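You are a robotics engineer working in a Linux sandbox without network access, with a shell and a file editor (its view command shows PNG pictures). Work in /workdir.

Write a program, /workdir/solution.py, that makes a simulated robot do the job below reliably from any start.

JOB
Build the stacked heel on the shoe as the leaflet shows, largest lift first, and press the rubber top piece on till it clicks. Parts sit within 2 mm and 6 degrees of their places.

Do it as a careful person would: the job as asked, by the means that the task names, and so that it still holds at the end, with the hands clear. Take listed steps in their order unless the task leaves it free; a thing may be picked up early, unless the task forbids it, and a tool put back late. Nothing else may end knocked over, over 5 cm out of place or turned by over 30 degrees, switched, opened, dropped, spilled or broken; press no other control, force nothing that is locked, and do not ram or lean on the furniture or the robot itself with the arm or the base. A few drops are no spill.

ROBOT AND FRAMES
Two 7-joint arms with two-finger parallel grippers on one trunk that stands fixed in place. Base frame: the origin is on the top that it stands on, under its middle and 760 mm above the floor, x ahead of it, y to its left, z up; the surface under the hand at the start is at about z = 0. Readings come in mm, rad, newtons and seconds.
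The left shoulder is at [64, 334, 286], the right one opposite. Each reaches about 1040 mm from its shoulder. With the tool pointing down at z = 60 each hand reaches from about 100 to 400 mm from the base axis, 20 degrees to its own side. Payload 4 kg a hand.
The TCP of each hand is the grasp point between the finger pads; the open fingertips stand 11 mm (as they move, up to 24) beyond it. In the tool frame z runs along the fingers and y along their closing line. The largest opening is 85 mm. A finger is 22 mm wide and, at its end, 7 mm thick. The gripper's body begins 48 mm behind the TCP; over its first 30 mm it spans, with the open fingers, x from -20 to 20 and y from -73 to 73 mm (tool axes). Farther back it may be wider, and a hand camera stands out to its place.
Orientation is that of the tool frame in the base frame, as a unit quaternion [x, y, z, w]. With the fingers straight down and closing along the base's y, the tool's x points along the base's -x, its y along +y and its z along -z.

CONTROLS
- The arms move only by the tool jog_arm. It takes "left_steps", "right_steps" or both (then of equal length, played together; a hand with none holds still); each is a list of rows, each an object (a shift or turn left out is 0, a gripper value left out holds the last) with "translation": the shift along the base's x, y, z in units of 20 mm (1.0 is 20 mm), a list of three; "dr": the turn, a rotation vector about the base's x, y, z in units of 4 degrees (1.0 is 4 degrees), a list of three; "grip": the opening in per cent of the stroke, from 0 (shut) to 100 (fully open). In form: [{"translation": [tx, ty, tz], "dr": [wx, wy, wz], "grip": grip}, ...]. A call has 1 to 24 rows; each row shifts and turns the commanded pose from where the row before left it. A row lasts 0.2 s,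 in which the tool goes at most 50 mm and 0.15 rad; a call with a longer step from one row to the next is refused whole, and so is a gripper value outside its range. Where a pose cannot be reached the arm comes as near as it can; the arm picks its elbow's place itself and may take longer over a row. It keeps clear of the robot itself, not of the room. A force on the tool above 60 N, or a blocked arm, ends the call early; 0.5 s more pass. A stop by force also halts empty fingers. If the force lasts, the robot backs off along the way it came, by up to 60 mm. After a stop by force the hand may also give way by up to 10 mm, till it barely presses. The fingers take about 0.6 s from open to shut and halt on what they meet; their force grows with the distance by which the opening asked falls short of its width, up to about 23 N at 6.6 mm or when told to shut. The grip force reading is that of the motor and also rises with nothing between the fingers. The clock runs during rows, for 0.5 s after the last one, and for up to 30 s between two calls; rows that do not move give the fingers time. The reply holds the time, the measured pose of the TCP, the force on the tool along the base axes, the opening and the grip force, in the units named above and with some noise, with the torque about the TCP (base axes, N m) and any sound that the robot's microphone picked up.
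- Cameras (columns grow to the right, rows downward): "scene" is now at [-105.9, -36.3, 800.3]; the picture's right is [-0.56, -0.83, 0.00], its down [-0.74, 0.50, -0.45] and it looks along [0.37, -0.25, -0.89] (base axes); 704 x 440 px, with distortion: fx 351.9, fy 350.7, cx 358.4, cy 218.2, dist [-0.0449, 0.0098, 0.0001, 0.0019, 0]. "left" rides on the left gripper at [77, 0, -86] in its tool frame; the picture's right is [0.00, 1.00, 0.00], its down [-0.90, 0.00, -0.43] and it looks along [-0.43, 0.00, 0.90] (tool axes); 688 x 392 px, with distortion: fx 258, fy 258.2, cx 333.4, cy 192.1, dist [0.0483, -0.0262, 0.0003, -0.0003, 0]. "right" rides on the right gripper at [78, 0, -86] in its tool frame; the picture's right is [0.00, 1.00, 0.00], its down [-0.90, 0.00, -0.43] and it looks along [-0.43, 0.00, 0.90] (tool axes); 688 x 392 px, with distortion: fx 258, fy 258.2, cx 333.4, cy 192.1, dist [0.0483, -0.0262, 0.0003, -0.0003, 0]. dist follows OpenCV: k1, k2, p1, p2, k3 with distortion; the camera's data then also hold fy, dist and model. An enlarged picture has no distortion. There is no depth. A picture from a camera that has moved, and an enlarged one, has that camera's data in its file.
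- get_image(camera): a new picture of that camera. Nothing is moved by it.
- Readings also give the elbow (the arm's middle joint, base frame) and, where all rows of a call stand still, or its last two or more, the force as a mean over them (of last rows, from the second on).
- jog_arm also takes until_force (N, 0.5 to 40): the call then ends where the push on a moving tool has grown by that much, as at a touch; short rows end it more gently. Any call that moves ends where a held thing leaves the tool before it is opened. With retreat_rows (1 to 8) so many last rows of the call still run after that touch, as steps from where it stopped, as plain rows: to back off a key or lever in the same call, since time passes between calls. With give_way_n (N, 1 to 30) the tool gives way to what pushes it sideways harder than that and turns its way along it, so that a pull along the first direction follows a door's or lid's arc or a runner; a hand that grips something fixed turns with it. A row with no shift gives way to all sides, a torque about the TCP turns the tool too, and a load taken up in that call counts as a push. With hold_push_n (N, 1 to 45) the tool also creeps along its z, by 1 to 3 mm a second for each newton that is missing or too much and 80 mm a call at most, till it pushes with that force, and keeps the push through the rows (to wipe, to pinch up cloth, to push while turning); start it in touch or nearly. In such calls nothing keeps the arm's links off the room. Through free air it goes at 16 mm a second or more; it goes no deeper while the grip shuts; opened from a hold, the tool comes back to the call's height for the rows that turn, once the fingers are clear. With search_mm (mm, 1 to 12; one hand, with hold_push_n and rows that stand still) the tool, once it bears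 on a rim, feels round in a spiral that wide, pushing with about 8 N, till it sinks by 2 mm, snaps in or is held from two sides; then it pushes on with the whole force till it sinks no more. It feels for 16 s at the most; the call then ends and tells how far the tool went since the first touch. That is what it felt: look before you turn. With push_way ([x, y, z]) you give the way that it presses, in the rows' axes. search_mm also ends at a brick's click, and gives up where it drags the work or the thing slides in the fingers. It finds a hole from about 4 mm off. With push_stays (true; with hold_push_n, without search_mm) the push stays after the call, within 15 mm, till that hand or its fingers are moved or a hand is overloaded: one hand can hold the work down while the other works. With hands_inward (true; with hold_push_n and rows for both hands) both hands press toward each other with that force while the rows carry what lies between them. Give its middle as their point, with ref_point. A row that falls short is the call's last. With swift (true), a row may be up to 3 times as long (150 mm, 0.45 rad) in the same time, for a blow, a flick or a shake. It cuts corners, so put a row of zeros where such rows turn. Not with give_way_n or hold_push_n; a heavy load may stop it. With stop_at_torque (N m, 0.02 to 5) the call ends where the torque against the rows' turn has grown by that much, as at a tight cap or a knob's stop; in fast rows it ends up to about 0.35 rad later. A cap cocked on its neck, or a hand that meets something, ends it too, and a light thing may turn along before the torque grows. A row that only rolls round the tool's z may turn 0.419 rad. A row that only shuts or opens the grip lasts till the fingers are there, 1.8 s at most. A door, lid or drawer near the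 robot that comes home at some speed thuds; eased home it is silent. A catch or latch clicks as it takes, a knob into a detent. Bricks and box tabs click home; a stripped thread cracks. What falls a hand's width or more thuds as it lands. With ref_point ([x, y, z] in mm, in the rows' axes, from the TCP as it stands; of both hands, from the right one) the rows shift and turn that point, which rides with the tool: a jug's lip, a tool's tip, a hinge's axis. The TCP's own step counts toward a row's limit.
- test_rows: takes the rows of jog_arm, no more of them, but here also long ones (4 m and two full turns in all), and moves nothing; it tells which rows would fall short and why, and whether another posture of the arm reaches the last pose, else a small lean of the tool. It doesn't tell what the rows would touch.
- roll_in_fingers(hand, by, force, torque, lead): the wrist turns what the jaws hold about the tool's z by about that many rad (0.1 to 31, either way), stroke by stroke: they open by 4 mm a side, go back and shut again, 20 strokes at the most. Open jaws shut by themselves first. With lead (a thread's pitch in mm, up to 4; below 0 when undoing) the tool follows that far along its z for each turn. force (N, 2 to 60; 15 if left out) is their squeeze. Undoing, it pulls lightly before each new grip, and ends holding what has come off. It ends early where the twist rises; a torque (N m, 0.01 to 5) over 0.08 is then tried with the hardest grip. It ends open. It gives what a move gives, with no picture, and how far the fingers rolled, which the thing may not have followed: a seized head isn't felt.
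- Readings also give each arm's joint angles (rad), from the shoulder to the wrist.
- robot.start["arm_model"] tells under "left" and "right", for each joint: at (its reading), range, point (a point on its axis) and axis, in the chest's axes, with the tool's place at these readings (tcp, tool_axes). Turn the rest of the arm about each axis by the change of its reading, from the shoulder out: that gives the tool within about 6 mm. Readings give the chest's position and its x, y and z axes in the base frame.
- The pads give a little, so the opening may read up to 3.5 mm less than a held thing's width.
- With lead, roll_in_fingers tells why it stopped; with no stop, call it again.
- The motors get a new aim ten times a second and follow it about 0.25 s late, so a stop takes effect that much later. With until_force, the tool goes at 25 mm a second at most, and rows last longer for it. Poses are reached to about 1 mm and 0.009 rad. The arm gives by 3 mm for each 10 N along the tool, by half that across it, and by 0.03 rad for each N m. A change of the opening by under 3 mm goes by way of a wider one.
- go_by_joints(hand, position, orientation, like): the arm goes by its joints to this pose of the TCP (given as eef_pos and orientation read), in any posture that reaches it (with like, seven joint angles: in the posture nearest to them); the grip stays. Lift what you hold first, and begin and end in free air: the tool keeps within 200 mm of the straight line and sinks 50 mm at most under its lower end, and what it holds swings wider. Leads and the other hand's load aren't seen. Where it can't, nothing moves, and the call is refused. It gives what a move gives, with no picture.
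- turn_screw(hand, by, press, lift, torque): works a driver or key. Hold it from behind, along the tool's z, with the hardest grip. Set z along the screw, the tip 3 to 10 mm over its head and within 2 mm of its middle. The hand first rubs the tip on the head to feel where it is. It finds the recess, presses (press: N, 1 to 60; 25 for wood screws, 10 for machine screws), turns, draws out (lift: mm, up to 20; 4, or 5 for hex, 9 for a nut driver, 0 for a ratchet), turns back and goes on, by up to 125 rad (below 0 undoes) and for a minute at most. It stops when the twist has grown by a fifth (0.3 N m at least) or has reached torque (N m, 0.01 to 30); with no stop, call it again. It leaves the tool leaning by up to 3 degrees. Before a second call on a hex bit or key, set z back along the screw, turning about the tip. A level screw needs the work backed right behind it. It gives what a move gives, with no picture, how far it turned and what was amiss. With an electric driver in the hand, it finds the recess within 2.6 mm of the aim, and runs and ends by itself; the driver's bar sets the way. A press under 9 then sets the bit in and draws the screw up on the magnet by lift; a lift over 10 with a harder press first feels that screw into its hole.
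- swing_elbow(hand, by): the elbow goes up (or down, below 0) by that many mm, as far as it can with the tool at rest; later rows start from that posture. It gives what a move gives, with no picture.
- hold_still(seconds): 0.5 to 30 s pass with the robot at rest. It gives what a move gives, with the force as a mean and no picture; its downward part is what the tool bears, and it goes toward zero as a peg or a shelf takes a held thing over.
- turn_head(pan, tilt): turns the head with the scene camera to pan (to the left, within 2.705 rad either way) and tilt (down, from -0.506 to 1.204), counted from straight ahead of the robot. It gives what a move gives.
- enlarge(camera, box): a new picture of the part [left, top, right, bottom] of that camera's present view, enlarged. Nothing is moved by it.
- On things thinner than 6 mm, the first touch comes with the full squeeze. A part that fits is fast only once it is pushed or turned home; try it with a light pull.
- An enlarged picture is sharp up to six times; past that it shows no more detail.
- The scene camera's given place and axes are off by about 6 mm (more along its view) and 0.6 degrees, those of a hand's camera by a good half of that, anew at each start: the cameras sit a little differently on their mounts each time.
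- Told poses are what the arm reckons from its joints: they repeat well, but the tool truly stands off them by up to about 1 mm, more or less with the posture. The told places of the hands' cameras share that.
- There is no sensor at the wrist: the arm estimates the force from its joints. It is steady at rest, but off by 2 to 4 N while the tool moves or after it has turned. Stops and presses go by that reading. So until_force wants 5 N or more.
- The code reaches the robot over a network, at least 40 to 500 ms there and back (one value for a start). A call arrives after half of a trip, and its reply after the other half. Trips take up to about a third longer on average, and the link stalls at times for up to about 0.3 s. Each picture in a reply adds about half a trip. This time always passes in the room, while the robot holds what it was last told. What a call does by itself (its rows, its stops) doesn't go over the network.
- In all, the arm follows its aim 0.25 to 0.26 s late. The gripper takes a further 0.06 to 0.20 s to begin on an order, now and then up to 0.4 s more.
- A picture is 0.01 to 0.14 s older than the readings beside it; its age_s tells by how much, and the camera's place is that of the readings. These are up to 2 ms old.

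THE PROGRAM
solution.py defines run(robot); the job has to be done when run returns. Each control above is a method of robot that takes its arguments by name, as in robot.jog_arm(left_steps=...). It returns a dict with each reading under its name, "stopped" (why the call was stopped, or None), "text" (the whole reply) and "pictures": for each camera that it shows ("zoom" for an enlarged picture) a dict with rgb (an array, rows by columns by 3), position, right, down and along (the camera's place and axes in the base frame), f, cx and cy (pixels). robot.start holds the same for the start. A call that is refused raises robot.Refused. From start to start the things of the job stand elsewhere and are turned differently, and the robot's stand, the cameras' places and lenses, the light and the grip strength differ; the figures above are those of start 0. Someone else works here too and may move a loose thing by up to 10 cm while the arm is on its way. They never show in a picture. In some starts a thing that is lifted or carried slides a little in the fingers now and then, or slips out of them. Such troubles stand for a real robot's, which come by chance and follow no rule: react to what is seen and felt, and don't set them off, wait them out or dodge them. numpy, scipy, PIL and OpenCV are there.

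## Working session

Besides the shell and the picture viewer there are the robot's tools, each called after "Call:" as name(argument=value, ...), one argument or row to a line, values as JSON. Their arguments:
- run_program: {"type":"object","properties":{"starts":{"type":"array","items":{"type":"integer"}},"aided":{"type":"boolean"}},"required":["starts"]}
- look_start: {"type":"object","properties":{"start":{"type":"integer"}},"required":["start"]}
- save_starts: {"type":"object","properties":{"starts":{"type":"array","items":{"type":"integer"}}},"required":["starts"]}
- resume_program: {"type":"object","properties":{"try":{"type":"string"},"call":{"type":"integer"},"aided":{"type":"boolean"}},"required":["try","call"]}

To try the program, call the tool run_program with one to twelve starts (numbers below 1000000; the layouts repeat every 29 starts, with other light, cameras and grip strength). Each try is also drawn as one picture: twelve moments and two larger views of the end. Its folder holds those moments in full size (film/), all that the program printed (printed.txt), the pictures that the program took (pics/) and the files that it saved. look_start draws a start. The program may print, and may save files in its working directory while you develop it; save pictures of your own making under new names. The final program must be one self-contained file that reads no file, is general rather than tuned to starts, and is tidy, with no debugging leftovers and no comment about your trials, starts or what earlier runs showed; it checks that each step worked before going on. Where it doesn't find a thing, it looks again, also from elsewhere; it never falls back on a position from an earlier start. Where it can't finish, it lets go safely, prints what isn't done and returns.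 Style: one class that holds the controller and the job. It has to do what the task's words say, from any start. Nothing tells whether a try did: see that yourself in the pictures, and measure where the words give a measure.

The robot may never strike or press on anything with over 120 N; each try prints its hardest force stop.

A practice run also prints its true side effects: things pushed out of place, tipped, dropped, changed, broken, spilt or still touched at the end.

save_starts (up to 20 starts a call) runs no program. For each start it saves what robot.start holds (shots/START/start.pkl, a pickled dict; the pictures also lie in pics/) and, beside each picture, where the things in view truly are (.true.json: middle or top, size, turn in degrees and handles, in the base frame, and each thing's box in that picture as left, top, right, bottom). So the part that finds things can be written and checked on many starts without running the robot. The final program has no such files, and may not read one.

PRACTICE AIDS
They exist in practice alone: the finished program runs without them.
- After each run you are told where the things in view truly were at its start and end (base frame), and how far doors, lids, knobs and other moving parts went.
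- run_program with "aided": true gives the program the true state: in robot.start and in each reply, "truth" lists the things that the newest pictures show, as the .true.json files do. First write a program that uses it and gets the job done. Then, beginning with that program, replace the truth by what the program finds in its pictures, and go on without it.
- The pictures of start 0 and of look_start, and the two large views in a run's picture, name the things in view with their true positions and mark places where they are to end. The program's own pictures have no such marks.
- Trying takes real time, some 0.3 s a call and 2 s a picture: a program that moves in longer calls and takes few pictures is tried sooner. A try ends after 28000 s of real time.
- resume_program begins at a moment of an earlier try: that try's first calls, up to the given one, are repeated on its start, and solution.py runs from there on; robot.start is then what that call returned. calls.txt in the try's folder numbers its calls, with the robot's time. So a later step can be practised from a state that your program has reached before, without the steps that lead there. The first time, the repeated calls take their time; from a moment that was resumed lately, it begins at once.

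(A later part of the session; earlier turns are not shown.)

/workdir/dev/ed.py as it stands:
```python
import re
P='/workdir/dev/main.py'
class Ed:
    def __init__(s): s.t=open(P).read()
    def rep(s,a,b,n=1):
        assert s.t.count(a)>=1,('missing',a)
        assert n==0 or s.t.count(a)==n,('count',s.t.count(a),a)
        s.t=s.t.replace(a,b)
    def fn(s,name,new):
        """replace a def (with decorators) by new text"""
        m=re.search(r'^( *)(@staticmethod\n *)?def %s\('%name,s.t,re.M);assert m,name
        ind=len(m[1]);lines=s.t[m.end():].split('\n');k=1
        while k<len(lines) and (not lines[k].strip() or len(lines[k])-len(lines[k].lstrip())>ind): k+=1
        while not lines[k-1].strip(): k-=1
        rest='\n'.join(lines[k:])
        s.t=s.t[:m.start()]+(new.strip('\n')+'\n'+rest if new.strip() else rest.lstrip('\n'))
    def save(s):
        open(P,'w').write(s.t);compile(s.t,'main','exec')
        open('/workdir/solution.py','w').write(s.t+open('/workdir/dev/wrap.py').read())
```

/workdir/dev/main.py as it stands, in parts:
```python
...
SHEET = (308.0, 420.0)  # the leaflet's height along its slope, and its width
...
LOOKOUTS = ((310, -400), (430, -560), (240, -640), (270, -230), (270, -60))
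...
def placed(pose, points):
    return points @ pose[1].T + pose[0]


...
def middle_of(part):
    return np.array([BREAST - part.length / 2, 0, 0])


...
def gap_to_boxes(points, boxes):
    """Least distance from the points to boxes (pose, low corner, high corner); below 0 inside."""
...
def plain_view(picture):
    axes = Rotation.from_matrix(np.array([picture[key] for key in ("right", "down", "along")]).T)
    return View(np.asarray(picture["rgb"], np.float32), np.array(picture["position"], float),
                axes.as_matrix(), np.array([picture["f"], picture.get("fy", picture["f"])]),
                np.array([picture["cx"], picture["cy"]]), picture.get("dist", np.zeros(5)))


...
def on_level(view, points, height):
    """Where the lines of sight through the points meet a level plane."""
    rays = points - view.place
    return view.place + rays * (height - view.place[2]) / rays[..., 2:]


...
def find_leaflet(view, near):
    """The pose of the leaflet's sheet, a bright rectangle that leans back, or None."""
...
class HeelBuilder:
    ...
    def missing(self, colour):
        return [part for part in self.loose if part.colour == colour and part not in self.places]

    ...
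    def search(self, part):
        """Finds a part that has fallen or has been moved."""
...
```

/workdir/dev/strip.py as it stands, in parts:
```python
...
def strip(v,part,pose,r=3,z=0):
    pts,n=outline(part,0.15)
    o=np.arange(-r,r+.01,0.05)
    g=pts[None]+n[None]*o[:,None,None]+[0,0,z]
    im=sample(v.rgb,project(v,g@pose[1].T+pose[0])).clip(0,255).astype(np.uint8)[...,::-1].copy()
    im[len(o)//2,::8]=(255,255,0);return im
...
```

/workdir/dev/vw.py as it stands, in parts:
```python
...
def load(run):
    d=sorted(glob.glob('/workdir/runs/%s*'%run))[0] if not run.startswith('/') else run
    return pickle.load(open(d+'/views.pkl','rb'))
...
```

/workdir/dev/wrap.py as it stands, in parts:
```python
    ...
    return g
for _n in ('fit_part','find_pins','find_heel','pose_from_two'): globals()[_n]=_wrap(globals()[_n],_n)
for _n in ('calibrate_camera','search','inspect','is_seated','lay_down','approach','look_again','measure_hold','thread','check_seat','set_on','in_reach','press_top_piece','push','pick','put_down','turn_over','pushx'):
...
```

```bash
cd /workdir && python - <<'EOF'
import re,glob
for f in sorted(glob.glob('runs/016*/log.txt')):
    L=open(f).read().split('\n');last={}
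    for i,l in enumerate(L):
        m=re.match(r' +TRUE (.*?) (\(.*)',l)
        if m: last[m[1].replace(' heel','')]=m[2]
        m=re.match(r'approach\((.*)\) -> \(None',l)
        if m:
            out=[];j=i+1
            while 'go_by' not in L[j]:
                if 'until_force' in L[j]: out.append(re.search(r'p=\[.*?\]',L[j])[0]+('S' if 'stopped' in L[j] else ''))
                if 'TRUE' in L[j]: t=L[j].strip()[5:]
                j+=1
            print(f[14:16],last[m[1]],*out,t)
EOF
dev/lg 016_start23 "^INJECT small brown" 200 200 | grep -E "^pose_from|get_image" | head; grep -B12 "left the tool" runs/016_start19/log.txt | grep -E "jog_arm|TRUE" | sed -e 's/ q=\[[^]]*\]//' | cut -c1-140; grep -A1 "left the tool" runs/016_start19/log.txt | tail -1
```

```text
15 ([227.0, -221.0, 8.0], -90.0, 11) p=[269.1, -213.0, 29.9] p=[221.0, -213.3, 29.6] large brown heel lift ([186.0, -217.0, 8.0], -91.0, 10)
15 ([264.0, 52.0, 19.0], -93.0, 19) p=[305.4, 47.9, 48.6] p=[227.1, 47.8, 48.7] small beige heel lift ([253.0, -101.0, 23.0], -94.0, 0)
15 ([357.0, -369.0, 9.0], -118.0, 12) p=[391.0, -343.0, 37.1] p=[323.5, -382.3, 36.9] rubber top piece ([339.0, -386.0, 4.0], -127.0, 0)
19 ([173.0, -470.0, 3.0], 66.0, 180) p=[139.4, -444.7, 30.0] p=[193.9, -499.1, 29.6] large beige heel lift ([225.0, -515.0, 3.0], 73.0, 180)
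19 ([159.0, -465.0, 3.0], 45.0, 180) p=[127.0, -442.0, 31.8] p=[181.3, -496.5, 32.2] large beige heel lift ([225.0, -515.0, 3.0], 73.0, 180)
19 ([289.0, -516.0, 4.0], -109.0, 0) p=[249.4, -528.2, 30.5] p=[325.4, -507.0, 30.5] rubber top piece ([354.0, -500.0, 4.0], -117.0, 0)
23 ([259.0, -300.0, 7.0], 60.0, 173) p=[216.3, -294.1, 32.7] p=[264.4, -294.3, 32.7] large brown heel lift ([299.0, -297.0, 6.0], 62.0, 173)
23 ([283.0, -498.0, 3.0], 127.0, 180) p=[267.4, -464.4, 28.7] p=[305.3, -531.1, 29.1] large beige heel lift ([312.0, -553.0, 3.0], 121.0, 180)
3/ ([313.0, -553.0, 7.0], -60.0, 10) p=[328.5, -587.0, 38.7] p=[290.6, -520.2, 38.5] rubber top piece ([372.0, -555.0, 24.0], -119.0, 0)
3/ ([330.0, -453.0, 4.0], -107.0, 0) p=[288.1, -464.7, 31.5] p=[363.2, -443.6, 31.5] rubber top piece ([392.0, -437.0, 4.0], -117.0, 0)
  #264 get_image  view66
  #268 get_image  view68
  #271 get_image  view69
  #275 get_image  view71
  #278 get_image  view72
  #144 jog_arm  t=317.0 p=[237.3, -517.9, 214.8] F=[2.4, -3.1, 1.3] w=85.3/0.0
  #146 jog_arm  t=318.2 p=[237.3, -517.9, 215.0] F=[2.3, -5.4, 0.5] w=66.4/0.0
  #147 jog_arm  t=320.0 p=[237.3, -517.8, 59.3] F=[2.2, -4.8, 3.3] w=66.4/0.1
  #149 jog_arm {'until_force': 8} t=322.6 p=[236.5, -518.7, 24.6] F=[2.1, 1.0, 1.1] w=66.4/0.1
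  #150 jog_arm  t=324.4 p=[236.6, -518.8, 24.8] F=[0.9, 1.8, 1.5] w=54.3/24.1
  #151 jog_arm  t=327.3 p=[241.1, -419.5, 146.8] F=[1.4, 1.1, -2.2] w=0.0/17.6 | heard: thud  | stopped in row 12 (right hand): the held thi
      TRUE large beige heel lift ([227.0, -465.0, 3.0], 80.0, 180)
```

```bash
cd /workdir/dev && cat > e.py <<'EOF'
from ed import Ed
e=Ed()
e.fn('is_new','''
    def is_new(self, view, point, colour):
        """Whether what is seen at this point is neither the hand, nor the leaflet, nor a known part."""
        hand = [(self.seen, [-40, -76, -150], [28, 76, -40]),
                (self.seen, [-14, 38, -60], [14, 68, 12]),
                (self.seen, [-14, -68, -60], [14, -38, 12])]
        known = [on_level(view, placed(pose, middle_of(part)), point[2])
                 for part, pose in self.places.items() if part.colour == colour]
        return (gap_to_boxes(np.linspace(view.place, point, 150), hand + self.leaflet) > 0
                and all(np.linalg.norm(other - point) > 14 for other in known))
''')
e.rep("self.missing(colour) and self.is_new(view, spot)","self.missing(colour) and self.is_new(view, spot, colour)")
e.rep("colour == part.colour and self.is_new(view, spot)","colour == part.colour and self.is_new(view, spot, colour)")
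e.rep("self.is_new(view, point)","self.is_new(view, point, part.colour)",2)
e.fn('note_leaflet','''
    def note_leaflet(self):
        """Finds the leaflet with the head's camera, so that the hand can keep clear of it."""
        pan, tilt = self.robot.start["head pan, tilt"]
        for aside in (0, 0.4, -0.4):
            if aside:
                self.robot.turn_head(pan=pan + aside, tilt=tilt)
            view = plain_view(self.robot.get_image(camera="scene")["pictures"]["scene"])
            sheet = find_leaflet(view, np.array([*LOOKOUTS[0], 0.0]))
            if sheet is not None:
                half = SHEET[1] / 2 + 10
                self.leaflet = [(sheet, [0, -half, -130], [SHEET[0], half, 15])]
                return
''')
e.rep("sheet = near * [1, 1, 0], None","sheet = near, None")
e.save()
EOF
python e.py; python -c "
import pickle;d=pickle.load(open('/workdir/shots/0/start.pkl','rb'));print(list(d),d['head pan, tilt'])"; sed -i "s/'find_heel','pose_from_two'/'find_heel','pose_from_two','find_leaflet'/" wrap.py; cat main.py wrap.py > ../solution.py; awk 'length>110{print NR": "$0}' main.py; python -m pyflakes main.py 2>&1 | head
```

```text
['stopped', 'text', 'time_s', 'left_eef_pos', 'left_orientation', 'left_contact_force', 'left_ft_torque', 'left_width', 'left_grip_force', 'left_joint angles', 'left_elbow', 'right_eef_pos', 'right_orientation', 'right_contact_force', 'right_ft_torque', 'right_width', 'right_grip_force', 'right_joint angles', 'right_elbow', 'chest position', 'chest axes', 'head pan, tilt', 'pictures', 'arm_model'] [-0.592, 1.107]
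354:     """The best score of match_part at any height on the line of sight, and its pose; level ones count more."""
403:             heel = corner + lift_3d(origins[i, j, 0] * 1.5) + PIN_LENGTH * UP, turn(np.angle(spins[j, 0]) * UP)
522:         return placed(pose, points + values[6] * normals), normals @ pose[1].T, np.cross(UP, normals) @ pose[1].T
595:         there = not self.state["stopped"] and off < 4 + 0.4 * np.linalg.norm(self.state["right_contact_force"])
752:         hull = np.vstack([hand_points(grasp.width), placed(invert(grasp.held), np.vstack([rim, rim * [0.5, 0.5, 1]]))])
784:         posts = [placed(post, middle_of(owner)) + (part.thick - owner.thick) * UP for owner, post in self.posts.items()
785:                  if all(np.linalg.norm(post[0] - other[0]) > 75 for key, other in self.places.items() if key != part)]
788:         for goal in [None] + [(post - axes @ middle_of(part), axes) for axes in headings for post in posts[:3]]:
794:                     options.append((cost + 0.6 * (not all(self.within_span(p, 262) for p in (take, put))), grasp))
825:                 poses = [at_height(start, TRAVEL_HEIGHT)] + [shifted(start, by * way) for by in (0, 25, reach + 8)]
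827:                 gap = min(gap, gap_to_boxes(placed(start, hand_points(0)), [box_round(part, self.places[part])]) + 9)
1009:                 if share > 0.6 and self.has_colour(view, part, pose) and self.is_new(view, point, part.colour):
1061:         return np.linalg.norm(place[:2]) < 2.5 and -3 < place[2] < 4.5 and np.linalg.norm(turn_between(np.eye(3), axes)) < 0.1
1138:             self.carry((pivot + self.heel[1] @ miss + spin @ (self.aim[0] - pivot), spin @ self.aim[1]), step=6)
python3.13: No module named pyflakes
```

```bash
cd /workdir; ls; ls dev; wc -l dev/main.py; sed -n 1,420p dev/main.py
```

```text
dev
pics
runs
shots
solution.py
start0
bench.py
drop.py
e.py
e1.py
e2.py
e3.py
e4.py
ed.py
edit2.py
edit3.py
heels.json
lg
lib.py
m1.png
m2.png
m3.png
main.py
main_v1.py
mont.py
mv.py
o.txt
shape.py
show.py
strip.py
t1.py
t10.py
t11.py
t12.py
t13.py
t14.py
t15.py
t16.py
t2.py
t3.py
t4.py
t5.py
t6.py
t7.py
t8.py
t9.py
vis.py
vw.py
wrap.py
1245 dev/main.py
"""Builds a stacked heel: six lifts go onto the shoe's two pins, then the top piece is pressed on.

The right hand does the work and its camera does the measuring. Lengths are in mm. A pose is a
pair (place, axes). A part's frame lies on its top face between the two holes, with x toward its
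straight edge; the heel's frame lies between the tips of the pins, with x toward the toe.
"""
from collections import namedtuple
from itertools import chain, product
from operator import itemgetter

import cv2
import numpy as np
from numpy.lib.stride_tricks import sliding_window_view
from scipy.ndimage import gaussian_filter1d, maximum_filter
from scipy.optimize import least_squares
from scipy.spatial.transform import Rotation

Part = namedtuple("Part", "name colour width length thick")
Grasp = namedtuple("Grasp", "side lean width held")  # held: the tool's pose in the part's frame
View = namedtuple("View", "rgb place axes focal centre dist")
first = itemgetter(0)

# The parts in the leaflet's order.
PARTS = (
    Part("large brown lift", "brown", 57.0, 57.6, 6.0),
    Part("large beige lift", "beige", 54.4, 55.6, 6.0),
    Part("large red lift", "red", 51.8, 53.6, 6.0),
    Part("small brown lift", "brown", 49.2, 51.6, 6.0),
    Part("small beige lift", "beige", 46.6, 49.6, 6.0),
    Part("small red lift", "red", 44.0, 47.6, 6.0),
    Part("rubber top piece", "black", 41.4, 45.6, 7.0),
)
TOP_PIECE = PARTS[-1]
BREAST = 24.0        # from between the holes to a part's straight edge
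WAIST = -4.0         # where its straight sides meet its round end, a half ellipse
PIN_GAP = 20.0
PIN_LENGTH = 42.0
CATCH = 2.5          # how far over its place the top piece rests on the pins till it is pressed
SEAT_HEIGHT = 78.0   # first guess of the heel seat's height; the pins are measured
POST = 20.0          # the height of the posts that the parts wait on
BOARD = 8.0          # the height of the boards that carry the posts
SHEET = (308.0, 420.0)  # the leaflet's height along its slope, and its width
SHEET_SLOPE = 64.0
LYING = (8, 8, 0.02, 0.02, 0.02, 5)  # how far a lying part may be from a guess, in mm and degrees
FALLEN = (8, 8, 12, 15, 15, 8)       # the same for a part that may lie aslant

# The sole's edge: x, y of the left side, y of the right side, height over the heel seat.
SOLE = np.array([
    [-35.5, 3, -3, 0], [-33, 11, -11, 0], [-28.5, 18, -18, 0], [-19, 24.5, -24.5, 0],
    [-9, 27.5, -27.5, 0], [1, 29, -28.5, 0], [21, 29.5, -29, 0], [40, 28.5, -30.5, 3],
    [60, 26.5, -32, 13], [80, 27.5, -34.5, 24], [100, 32, -37, 35], [119, 37, -37.5, 41],
    [139, 38, -36, 42], [159, 36, -30.5, 41], [178, 29.5, -20.5, 38], [188, 22.5, -13, 37],
])

UP = np.array([0.0, 0.0, 1.0])
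POINT_DOWN = np.diag([-1.0, 1.0, -1.0])
STROKE = 85.0
PAD_HALF = 11.0
SLACK = 12.0           # how much wider than a part the fingers open round it
VIEW_LEAN = 25.0       # degrees of lean at which the hand's camera looks straight down
LOOK_HEIGHT = 215.0    # of the TCP for a close look
TRAVEL_HEIGHT = 335.0  # of the TCP when the arm swings, clear of the leaflet
LEFT_REST = (420.0, 280.0, 400.0)
FIELD = (290, 540)     # half the size of what is searched under the camera
SLANTS = (0, 15, 27, 38, 48, 57)  # degrees at which a fallen part is looked for
LOOKOUTS = ((310, -400), (430, -560), (240, -640), (270, -230), (270, -60))


class Trouble(Exception):
    """The job cannot go on."""


class Retry(Exception):
    """The present try at a part has failed; another may work."""


# ---------------------------------------------------------------- geometry

def turn(vector):
    return Rotation.from_rotvec(vector).as_matrix()


def turn_between(start, end):
    return Rotation.from_matrix(end @ start.T).as_rotvec()


def yaw_of(axes):
    return np.arctan2(axes[1, 0], axes[0, 0])


def compose(outer, inner):
    return outer[0] + outer[1] @ inner[0], outer[1] @ inner[1]


def placed(pose, points):
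    return points @ pose[1].T + pose[0]


def invert(pose):
    return -pose[1].T @ pose[0], pose[1].T


def shifted(pose, by):
    return pose[0] + by, pose[1]


def at_height(pose, height):
    return shifted(pose, (height - pose[0][2]) * UP)


def tool_axes(side, lean):
    """The tool pointing down, its wrist leaning toward the heading `side`, camera uppermost."""
    return turn(np.radians(side) * UP) @ turn([0, np.radians(lean), 0]) @ POINT_DOWN


def fingertip(opening):
    """How far the fingertips stand beyond the TCP; they swing on links 57 mm long."""
    return np.sqrt(57.15 ** 2 - (opening / 2 - 5) ** 2) - 32.1


def lift_3d(flat):
    return np.stack([flat.real, flat.imag, np.zeros(flat.shape)], -1)


def outline(part, step):
    """Points and outward normals round a part's top face."""
    half, bulge = part.width / 2, part.length - BREAST + WAIST
    arc = np.exp(1j * np.linspace(0.5 * np.pi, 1.5 * np.pi, int(np.pi * half / step)))
    side = np.arange(WAIST + step, BREAST - 1.5, step)
    front = np.arange(1.5 - half, half - 1.5, step)
    points = np.r_[WAIST + bulge * arc.real + 1j * half * arc.imag,
                   side + 1j * half, side - 1j * half, BREAST + 1j * front]
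    normals = np.r_[half * arc.real + 1j * bulge * arc.imag, 0 * side + 1j, 0 * side - 1j, 0 * front + 1]
    return lift_3d(points), lift_3d(normals / np.abs(normals))


def middle_of(part):
    return np.array([BREAST - part.length / 2, 0, 0])


def attitudes(slants):
    """Axes turned to every heading and tipped, by each of the slants, to every side."""
    tips = [np.radians(slant) * np.exp(1j * angle) for slant in slants
            for angle in np.linspace(0, 2 * np.pi, int(slant / 3) + 1, endpoint=False)]
    spins = turn(np.radians(np.arange(0, 360, 6))[:, None] * UP)
    return (turn(lift_3d(np.array(tips)))[:, None] @ spins).reshape(-1, 3, 3)


def finger_outline(opening):
    """Points, outward normals and tangents of the fingertips as their camera sees them."""
    tip, bend = fingertip(opening), 4.0
    flat = PAD_HALF - bend
    rows = []
    for sign in (1, -1):
        y = sign * opening / 2
        rows += [[-PAD_HALF, y, z, -1, 0, 0, 0, 0, 1] for z in np.arange(tip - 25, tip - bend)]
        rows += [[x, y, tip, 0, 0, 1, 1, 0, 0] for x in np.linspace(-flat, flat, 16)]
        rows += [[flat + 0.82 * bend, y + sign * d, tip - 0.43 * bend, 0.82, 0, 0.57, 0, 1, 0]
                 for d in np.linspace(1, 5.5, 16)]
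    return np.hsplit(np.array(rows), 3)


def hand_points(opening):
    """Points on the hull of the fingers, hand, camera and wrist, in the tool frame."""
    tip, gap = fingertip(opening), opening / 2
    slices = [(tip, 11, gap, gap + 7), (tip - 12, 11, gap, gap + 12), (tip - 25, 11, gap, gap + 16),
              (tip - 42, 16, gap - 5, gap + 24), (-48, 20, 0, gap + 31), (-78, 32, 0, gap + 31),
              (-100, 38, 0, 55)] + [(z, 40, 0, 40) for z in range(-125, -360, -25)]
    points = [[x, sign * y, z] for z, half, inner, outer in slices for x in (-half, 0, half)
              for y in np.linspace(inner, outer, 4) for sign in (1, -1)]
    points += [[x, y, z] for x in (58, 104) for y in (-24, 0, 24) for z in (-78, -120)]
    return np.array(points, float)


def pad_points(opening):
    """Points on the face of a finger pad, in the tool frame, taken to the middle between the fingers."""
    return np.array([[x, 0, fingertip(opening) - back] for x in np.linspace(-PAD_HALF, PAD_HALF, 23)
                     for back in range(26)])


def make_grasp(part, side, lean, depth):
    """A grasp across the part, or along it if the side is 90, with the pads that deep under its top."""
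    width, axes = (part.length if side % 180 else part.width), tool_axes(side, lean)
    pad = pad_points(width) @ axes.T
    height = -depth - pad[:, 2].min()
    touching = np.abs(pad[:, 2] + height + part.thick / 2) < part.thick / 2
    middle = middle_of(part) if side % 180 else np.array([8.0, 0, 0])
    return Grasp(side, lean, width, at_height((middle - pad[touching].mean(0), axes), height))


def touching_pose(point, axes):
    """The tool's pose with the shut fingers' lowest edge on a point."""
    return point - axes @ [-PAD_HALF * (axes[2, 0] > 0.04), 0, fingertip(0)], axes


def box_round(part, pose):
    return pose, [BREAST - part.length, -part.width / 2, -part.thick], [BREAST, part.width / 2, 0]


def gap_to_boxes(points, boxes):
    """Least distance from the points to boxes (pose, low corner, high corner); below 0 inside."""
    gaps = []
    for (place, axes), low, high in boxes:
        local = (points - place) @ axes
        out = np.maximum(low - local, local - high)
        gaps.append((np.linalg.norm(np.maximum(out, 0), axis=1) + np.minimum(out.max(1), 0)).min())
    return min(gaps)


# ---------------------------------------------------------------- pictures

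def plain_view(picture):
    axes = Rotation.from_matrix(np.array([picture[key] for key in ("right", "down", "along")]).T)
    return View(np.asarray(picture["rgb"], np.float32), np.array(picture["position"], float),
                axes.as_matrix(), np.array([picture["f"], picture.get("fy", picture["f"])]),
                np.array([picture["cx"], picture["cy"]]), picture.get("dist", np.zeros(5)))


def project(view, points):
    local = (np.asarray(points, float) - view.place) @ view.axes
    x, y = local[..., 0] / local[..., 2], local[..., 1] / local[..., 2]
    k1, k2, p1, p2, k3 = view.dist
    r = np.minimum(x * x + y * y, 3.0)
    gain = 1 + r * (k1 + r * (k2 + r * k3))
    return np.stack([x * gain + 2 * p1 * x * y + p2 * (r + 2 * x * x),
                     y * gain + 2 * p2 * x * y + p1 * (r + 2 * y * y)], -1) * view.focal + view.centre


def on_level(view, points, height):
    """Where the lines of sight through the points meet a level plane."""
    rays = points - view.place
    return view.place + rays * (height - view.place[2]) / rays[..., 2:]


def crossing(views, points):
    """The place nearest to the lines of sight through one point for each view."""
    rays = np.array([point - view.place for view, point in zip(views, points)])
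    across = np.eye(3) - rays[:, :, None] * rays[:, None] / (rays ** 2).sum(1)[:, None, None]
    return np.linalg.solve(across.sum(0), np.einsum("nij,nj->i", across, points))


def in_picture(view, pixels):
    return (pixels > 1).all(-1) & (pixels < np.array(view.rgb.shape[1::-1]) - 2).all(-1)


def sample(image, pixels):
    pixels = pixels.astype(np.float32)
    return cv2.remap(image, pixels[..., 0], pixels[..., 1], cv2.INTER_LINEAR,
                     borderMode=cv2.BORDER_REPLICATE)


def cells(image, flat):
    """The image's values at places given as column + 1j * row."""
    return image[np.clip(np.rint(flat.imag).astype(int), 0, image.shape[0] - 1),
                 np.clip(np.rint(flat.real).astype(int), 0, image.shape[1] - 1)]


def plan_view(view, centre, half, step):
    """The picture as a map of a level plane: colours, edge directions and the first cell's place.

    An edge is a complex number with twice the angle of its normal, near 1 in size if distinct.
    """
    xs, ys = (np.arange(-h, h + step / 2, step) for h in half)
    grid = lift_3d(xs[None] + 1j * ys[:, None]) + centre
    pixels = project(view, grid)
    image = sample(view.rgb, pixels)
    soft = cv2.GaussianBlur(np.sqrt(image + 10), (0, 0), 0.9)
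    edges = ((cv2.Scharr(soft, -1, 1, 0) + 1j * cv2.Scharr(soft, -1, 0, 1)) ** 2).sum(2) / 32 ** 2
    return image, edges / (np.abs(edges) + 0.17 ** 2) * in_picture(view, pixels), grid[0, 0]


def ring_score(edges, radius):
    """For each cell, how much of a circle round it is traced by edges."""
    span = np.arange(-int(radius) - 3, int(radius) + 4)
    flat = span[None] + 1j * span[:, None]
    weight = np.exp(-0.5 * ((np.abs(flat) - radius) / 0.7) ** 2)
    kernel = (weight * np.exp(2j * np.angle(flat)) / weight.sum()).astype(np.complex64)
    return (cv2.filter2D(edges.real.copy(), -1, kernel.real.copy())
            + cv2.filter2D(edges.imag.copy(), -1, kernel.imag.copy()))


def peaks(score, least, most, apart=9):
    rows, columns = np.nonzero((score == maximum_filter(score, apart)) & (score > least))
    order = np.argsort(-score[rows, columns])[:most]
    return columns[order] + 1j * rows[order]


def nudges(reach):
    span = np.arange(-reach, reach + 1)
    return (span[None] + 1j * span[:, None]).ravel()


def summit(score, peak):
    """A peak's place, finer than a cell."""
    around = peak + nudges(3)
    return np.average(around, weights=np.maximum(cells(score, around) - 0.85 * cells(score, peak), 0))


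def name_colour(rgb, white):
    red, green, blue = rgb / white
    if red > 1.62 * green:
        return "red"
    if red < 1.14 * blue:
        return "black" if green < 0.5 and red > 0.8 * green else None
    return "brown" if red / green > green / blue else "beige"


def likeness(rgb, colour, tolerance, darkest):
    """Near 1 where a pixel may be that colour, in light or in shade."""
    light = np.clip(rgb @ colour / (colour @ colour), darkest, 1.7)[..., None]
    off = np.linalg.norm(rgb - light * colour, axis=-1) / (3 + tolerance * np.linalg.norm(rgb, axis=-1))
    return np.exp(-0.5 * off ** 2)


def face_colour(view, part, pose):
    points = outline(part, 2.0)[0]
    pixels = project(view, placed(pose, np.array([0.6 * points, 0.8 * points])))
    return np.median(sample(view.rgb, pixels), (0, 1)) + 1


def find_spots(view, height, white, colour=None):
    """Places on a level plane that look round, or have the given colour, with their colours' names."""
    image, edges, corner = plan_view(view, [*view.place[:2], height], FIELD, 1.0)
    rings = np.max([ring_score(edges, radius) for radius in range(18, 33)], 0)
    spots = list(peaks(rings, 0.28, 90, 15))
    if colour is not None:
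        spots += list(peaks(cv2.GaussianBlur(likeness(image, colour, 0.02, 0.55), (0, 0), 11), 0.3, 25, 31))
    flat = cv2.medianBlur(image.astype(np.uint8), 17)
    return [(corner + lift_3d(spot), name_colour(cells(flat, spot) + 1.0, white)) for spot in spots]


def match_part(view, part, point, axes, reach):
    """For each of the axes, how well edges trace the part's outline near a point, and just where."""
    cell, ways = 1.5, 12
    fine = 3 if view.focal[0] > 1.5 * np.linalg.norm(point - view.place) else 1
    slack = int(reach / cell)
    half = slack + 36
    edges = plan_view(view, point, [half * cell] * 2, cell / fine)[1]
    maps = [maximum_filter(-(edges * np.exp(-2j * np.pi * way / ways)).real, fine)[::fine, ::fine]
            for way in range(ways)]
    windows = sliding_window_view((255 * np.clip(maps, 0, 1)).astype(np.uint8), [2 * slack + 1] * 2, (1, 2))
    points, normals = outline(part, 4.0)
    total = np.zeros((len(axes),) + windows.shape[3:], np.uint16)
    for at, tangent in zip(points - middle_of(part), np.cross(UP, normals)):
        here, ahead = (on_level(view, point + axes @ p, point[2]) for p in (at, at + tangent))
        way = np.rint(np.arctan2(*(ahead - here).T[1::-1]) / np.pi * ways).astype(int) % ways
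        column, row = np.clip(np.rint((here - point).T[:2] / cell).astype(int) + 36, 0, 72)
        total += windows[way, row, column]
    total = total.reshape(len(axes), -1)
    return total.max(1) / (255 * len(points)), point + cell * lift_3d(nudges(slack)[total.argmax(1)])


def best_match(view, part, point, heights, axes, reach):
    """The best score of match_part at any height on the line of sight, and its pose; level ones count more."""
    found = []
    for height in heights:
        scores, middles = match_part(view, part, on_level(view, point, height), axes, reach)
        scores = scores * (0.7 + 0.3 * axes[:, 2, 2])
        best = scores.argmax()
        found.append((scores[best], (middles[best] - axes[best] @ middle_of(part), axes[best])))
    return max(found, key=first)


def pose_from_two(views, part, point):
    """The pose of a part that may lie aslant near a point, and the share of its outline that fits."""
    axes, fits = attitudes(SLANTS), []
    for reach in (27, 5):
        scores, middles = np.zeros(len(axes)), []
        for view in views:
            score, middle = match_part(view, part, point, axes, reach)
            scores, middles = scores + score, middles + [middle]
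        middles = np.stack(middles, 1)
        point = crossing(views, middles[scores.argmax()])
        if not -20 < point[2] < 160:
            return None, 0.0
    for best in np.argsort(-scores)[:4]:
        guess = crossing(views, middles[best]) - axes[best] @ middle_of(part), axes[best]
        fits.append(fit_part(views, part, guess, FALLEN, 3))
    return max(fits, key=lambda fit: fit[1])


def find_heel(view, white):
    """The heel's rough pose from the outline of the sole, or None."""
    image, edges, corner = plan_view(view, [*view.place[:2], SEAT_HEIGHT], FIELD, 1.5)
    rim = np.r_[SOLE[::-1, 0] + 1j * SOLE[::-1, 1], SOLE[:, 0] + 1j * SOLE[:, 2]]
    along = np.arange(0, len(rim) - 1, 0.4)
    points = np.interp(along, np.arange(len(rim)), rim)
    rise = np.interp(along, np.arange(len(rim)), np.r_[SOLE[::-1, 3], SOLE[:, 3]])
    eye = complex(*(view.place - corner)[:2]) / 1.5
    swell = (view.place[2] - SEAT_HEIGHT) / (view.place[2] - SEAT_HEIGHT - rise)
    spins = np.exp(1j * np.radians(np.arange(0, 360, 1.5)))[:, None]
    tan = image[..., 0] / white[0] > 1.25 * image[..., 2] / white[2]
    best, heel = 0.55, None
    for peak in peaks(ring_score(edges, 27 / 1.5) * tan, 0.15, 30):
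        origins = (peak + nudges(2))[:, None, None] + 8.5 / 1.5 * spins
        seen = eye + (origins + points / 1.5 * spins - eye) * swell
        tangents = np.gradient(seen, axis=2)
        score = -(cells(edges, seen) * np.conj(tangents / np.abs(tangents)) ** 2).real.mean(2)
        score *= cells(tan, (seen + seen[..., ::-1]) / 2).mean(2) > 0.6
        i, j = np.unravel_index(score.argmax(), score.shape)
        if score[i, j] > best:
            best = score[i, j]
            heel = corner + lift_3d(origins[i, j, 0] * 1.5) + PIN_LENGTH * UP, turn(np.angle(spins[j, 0]) * UP)
    return heel


def find_leaflet(view, near):
    """The pose of the leaflet's sheet, a bright rectangle that leans back, or None."""
    corners = np.array([0, SHEET[0], SHEET[0] + 1j * SHEET[1], 1j * SHEET[1], 0]) - 0.5j * SHEET[1]
    rim = np.linspace(corners[:-1], corners[1:], 14)[1:-1]
    inward = 1j * np.diff(corners) / np.abs(np.diff(corners))
    light = cv2.GaussianBlur(np.log(view.rgb[..., 0] + 5), (0, 0), 1.2)
    sheet = near, None
    for step, reach in ((14, 36), (4, 6)):
        places, best = sheet[0] + step * lift_3d(nudges(reach)), 0
        for heading in np.radians(np.arange(-60, 61, 2.5)):
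            axes = turn(heading * UP) @ turn([0, -np.radians(SHEET_SLOPE), 0])
            inside, outside = (
                sample(light, project(view, places[:, None] + lift_3d((rim + by * inward).ravel()) @ axes.T))
                for by in (step + 2, -step - 2))
```

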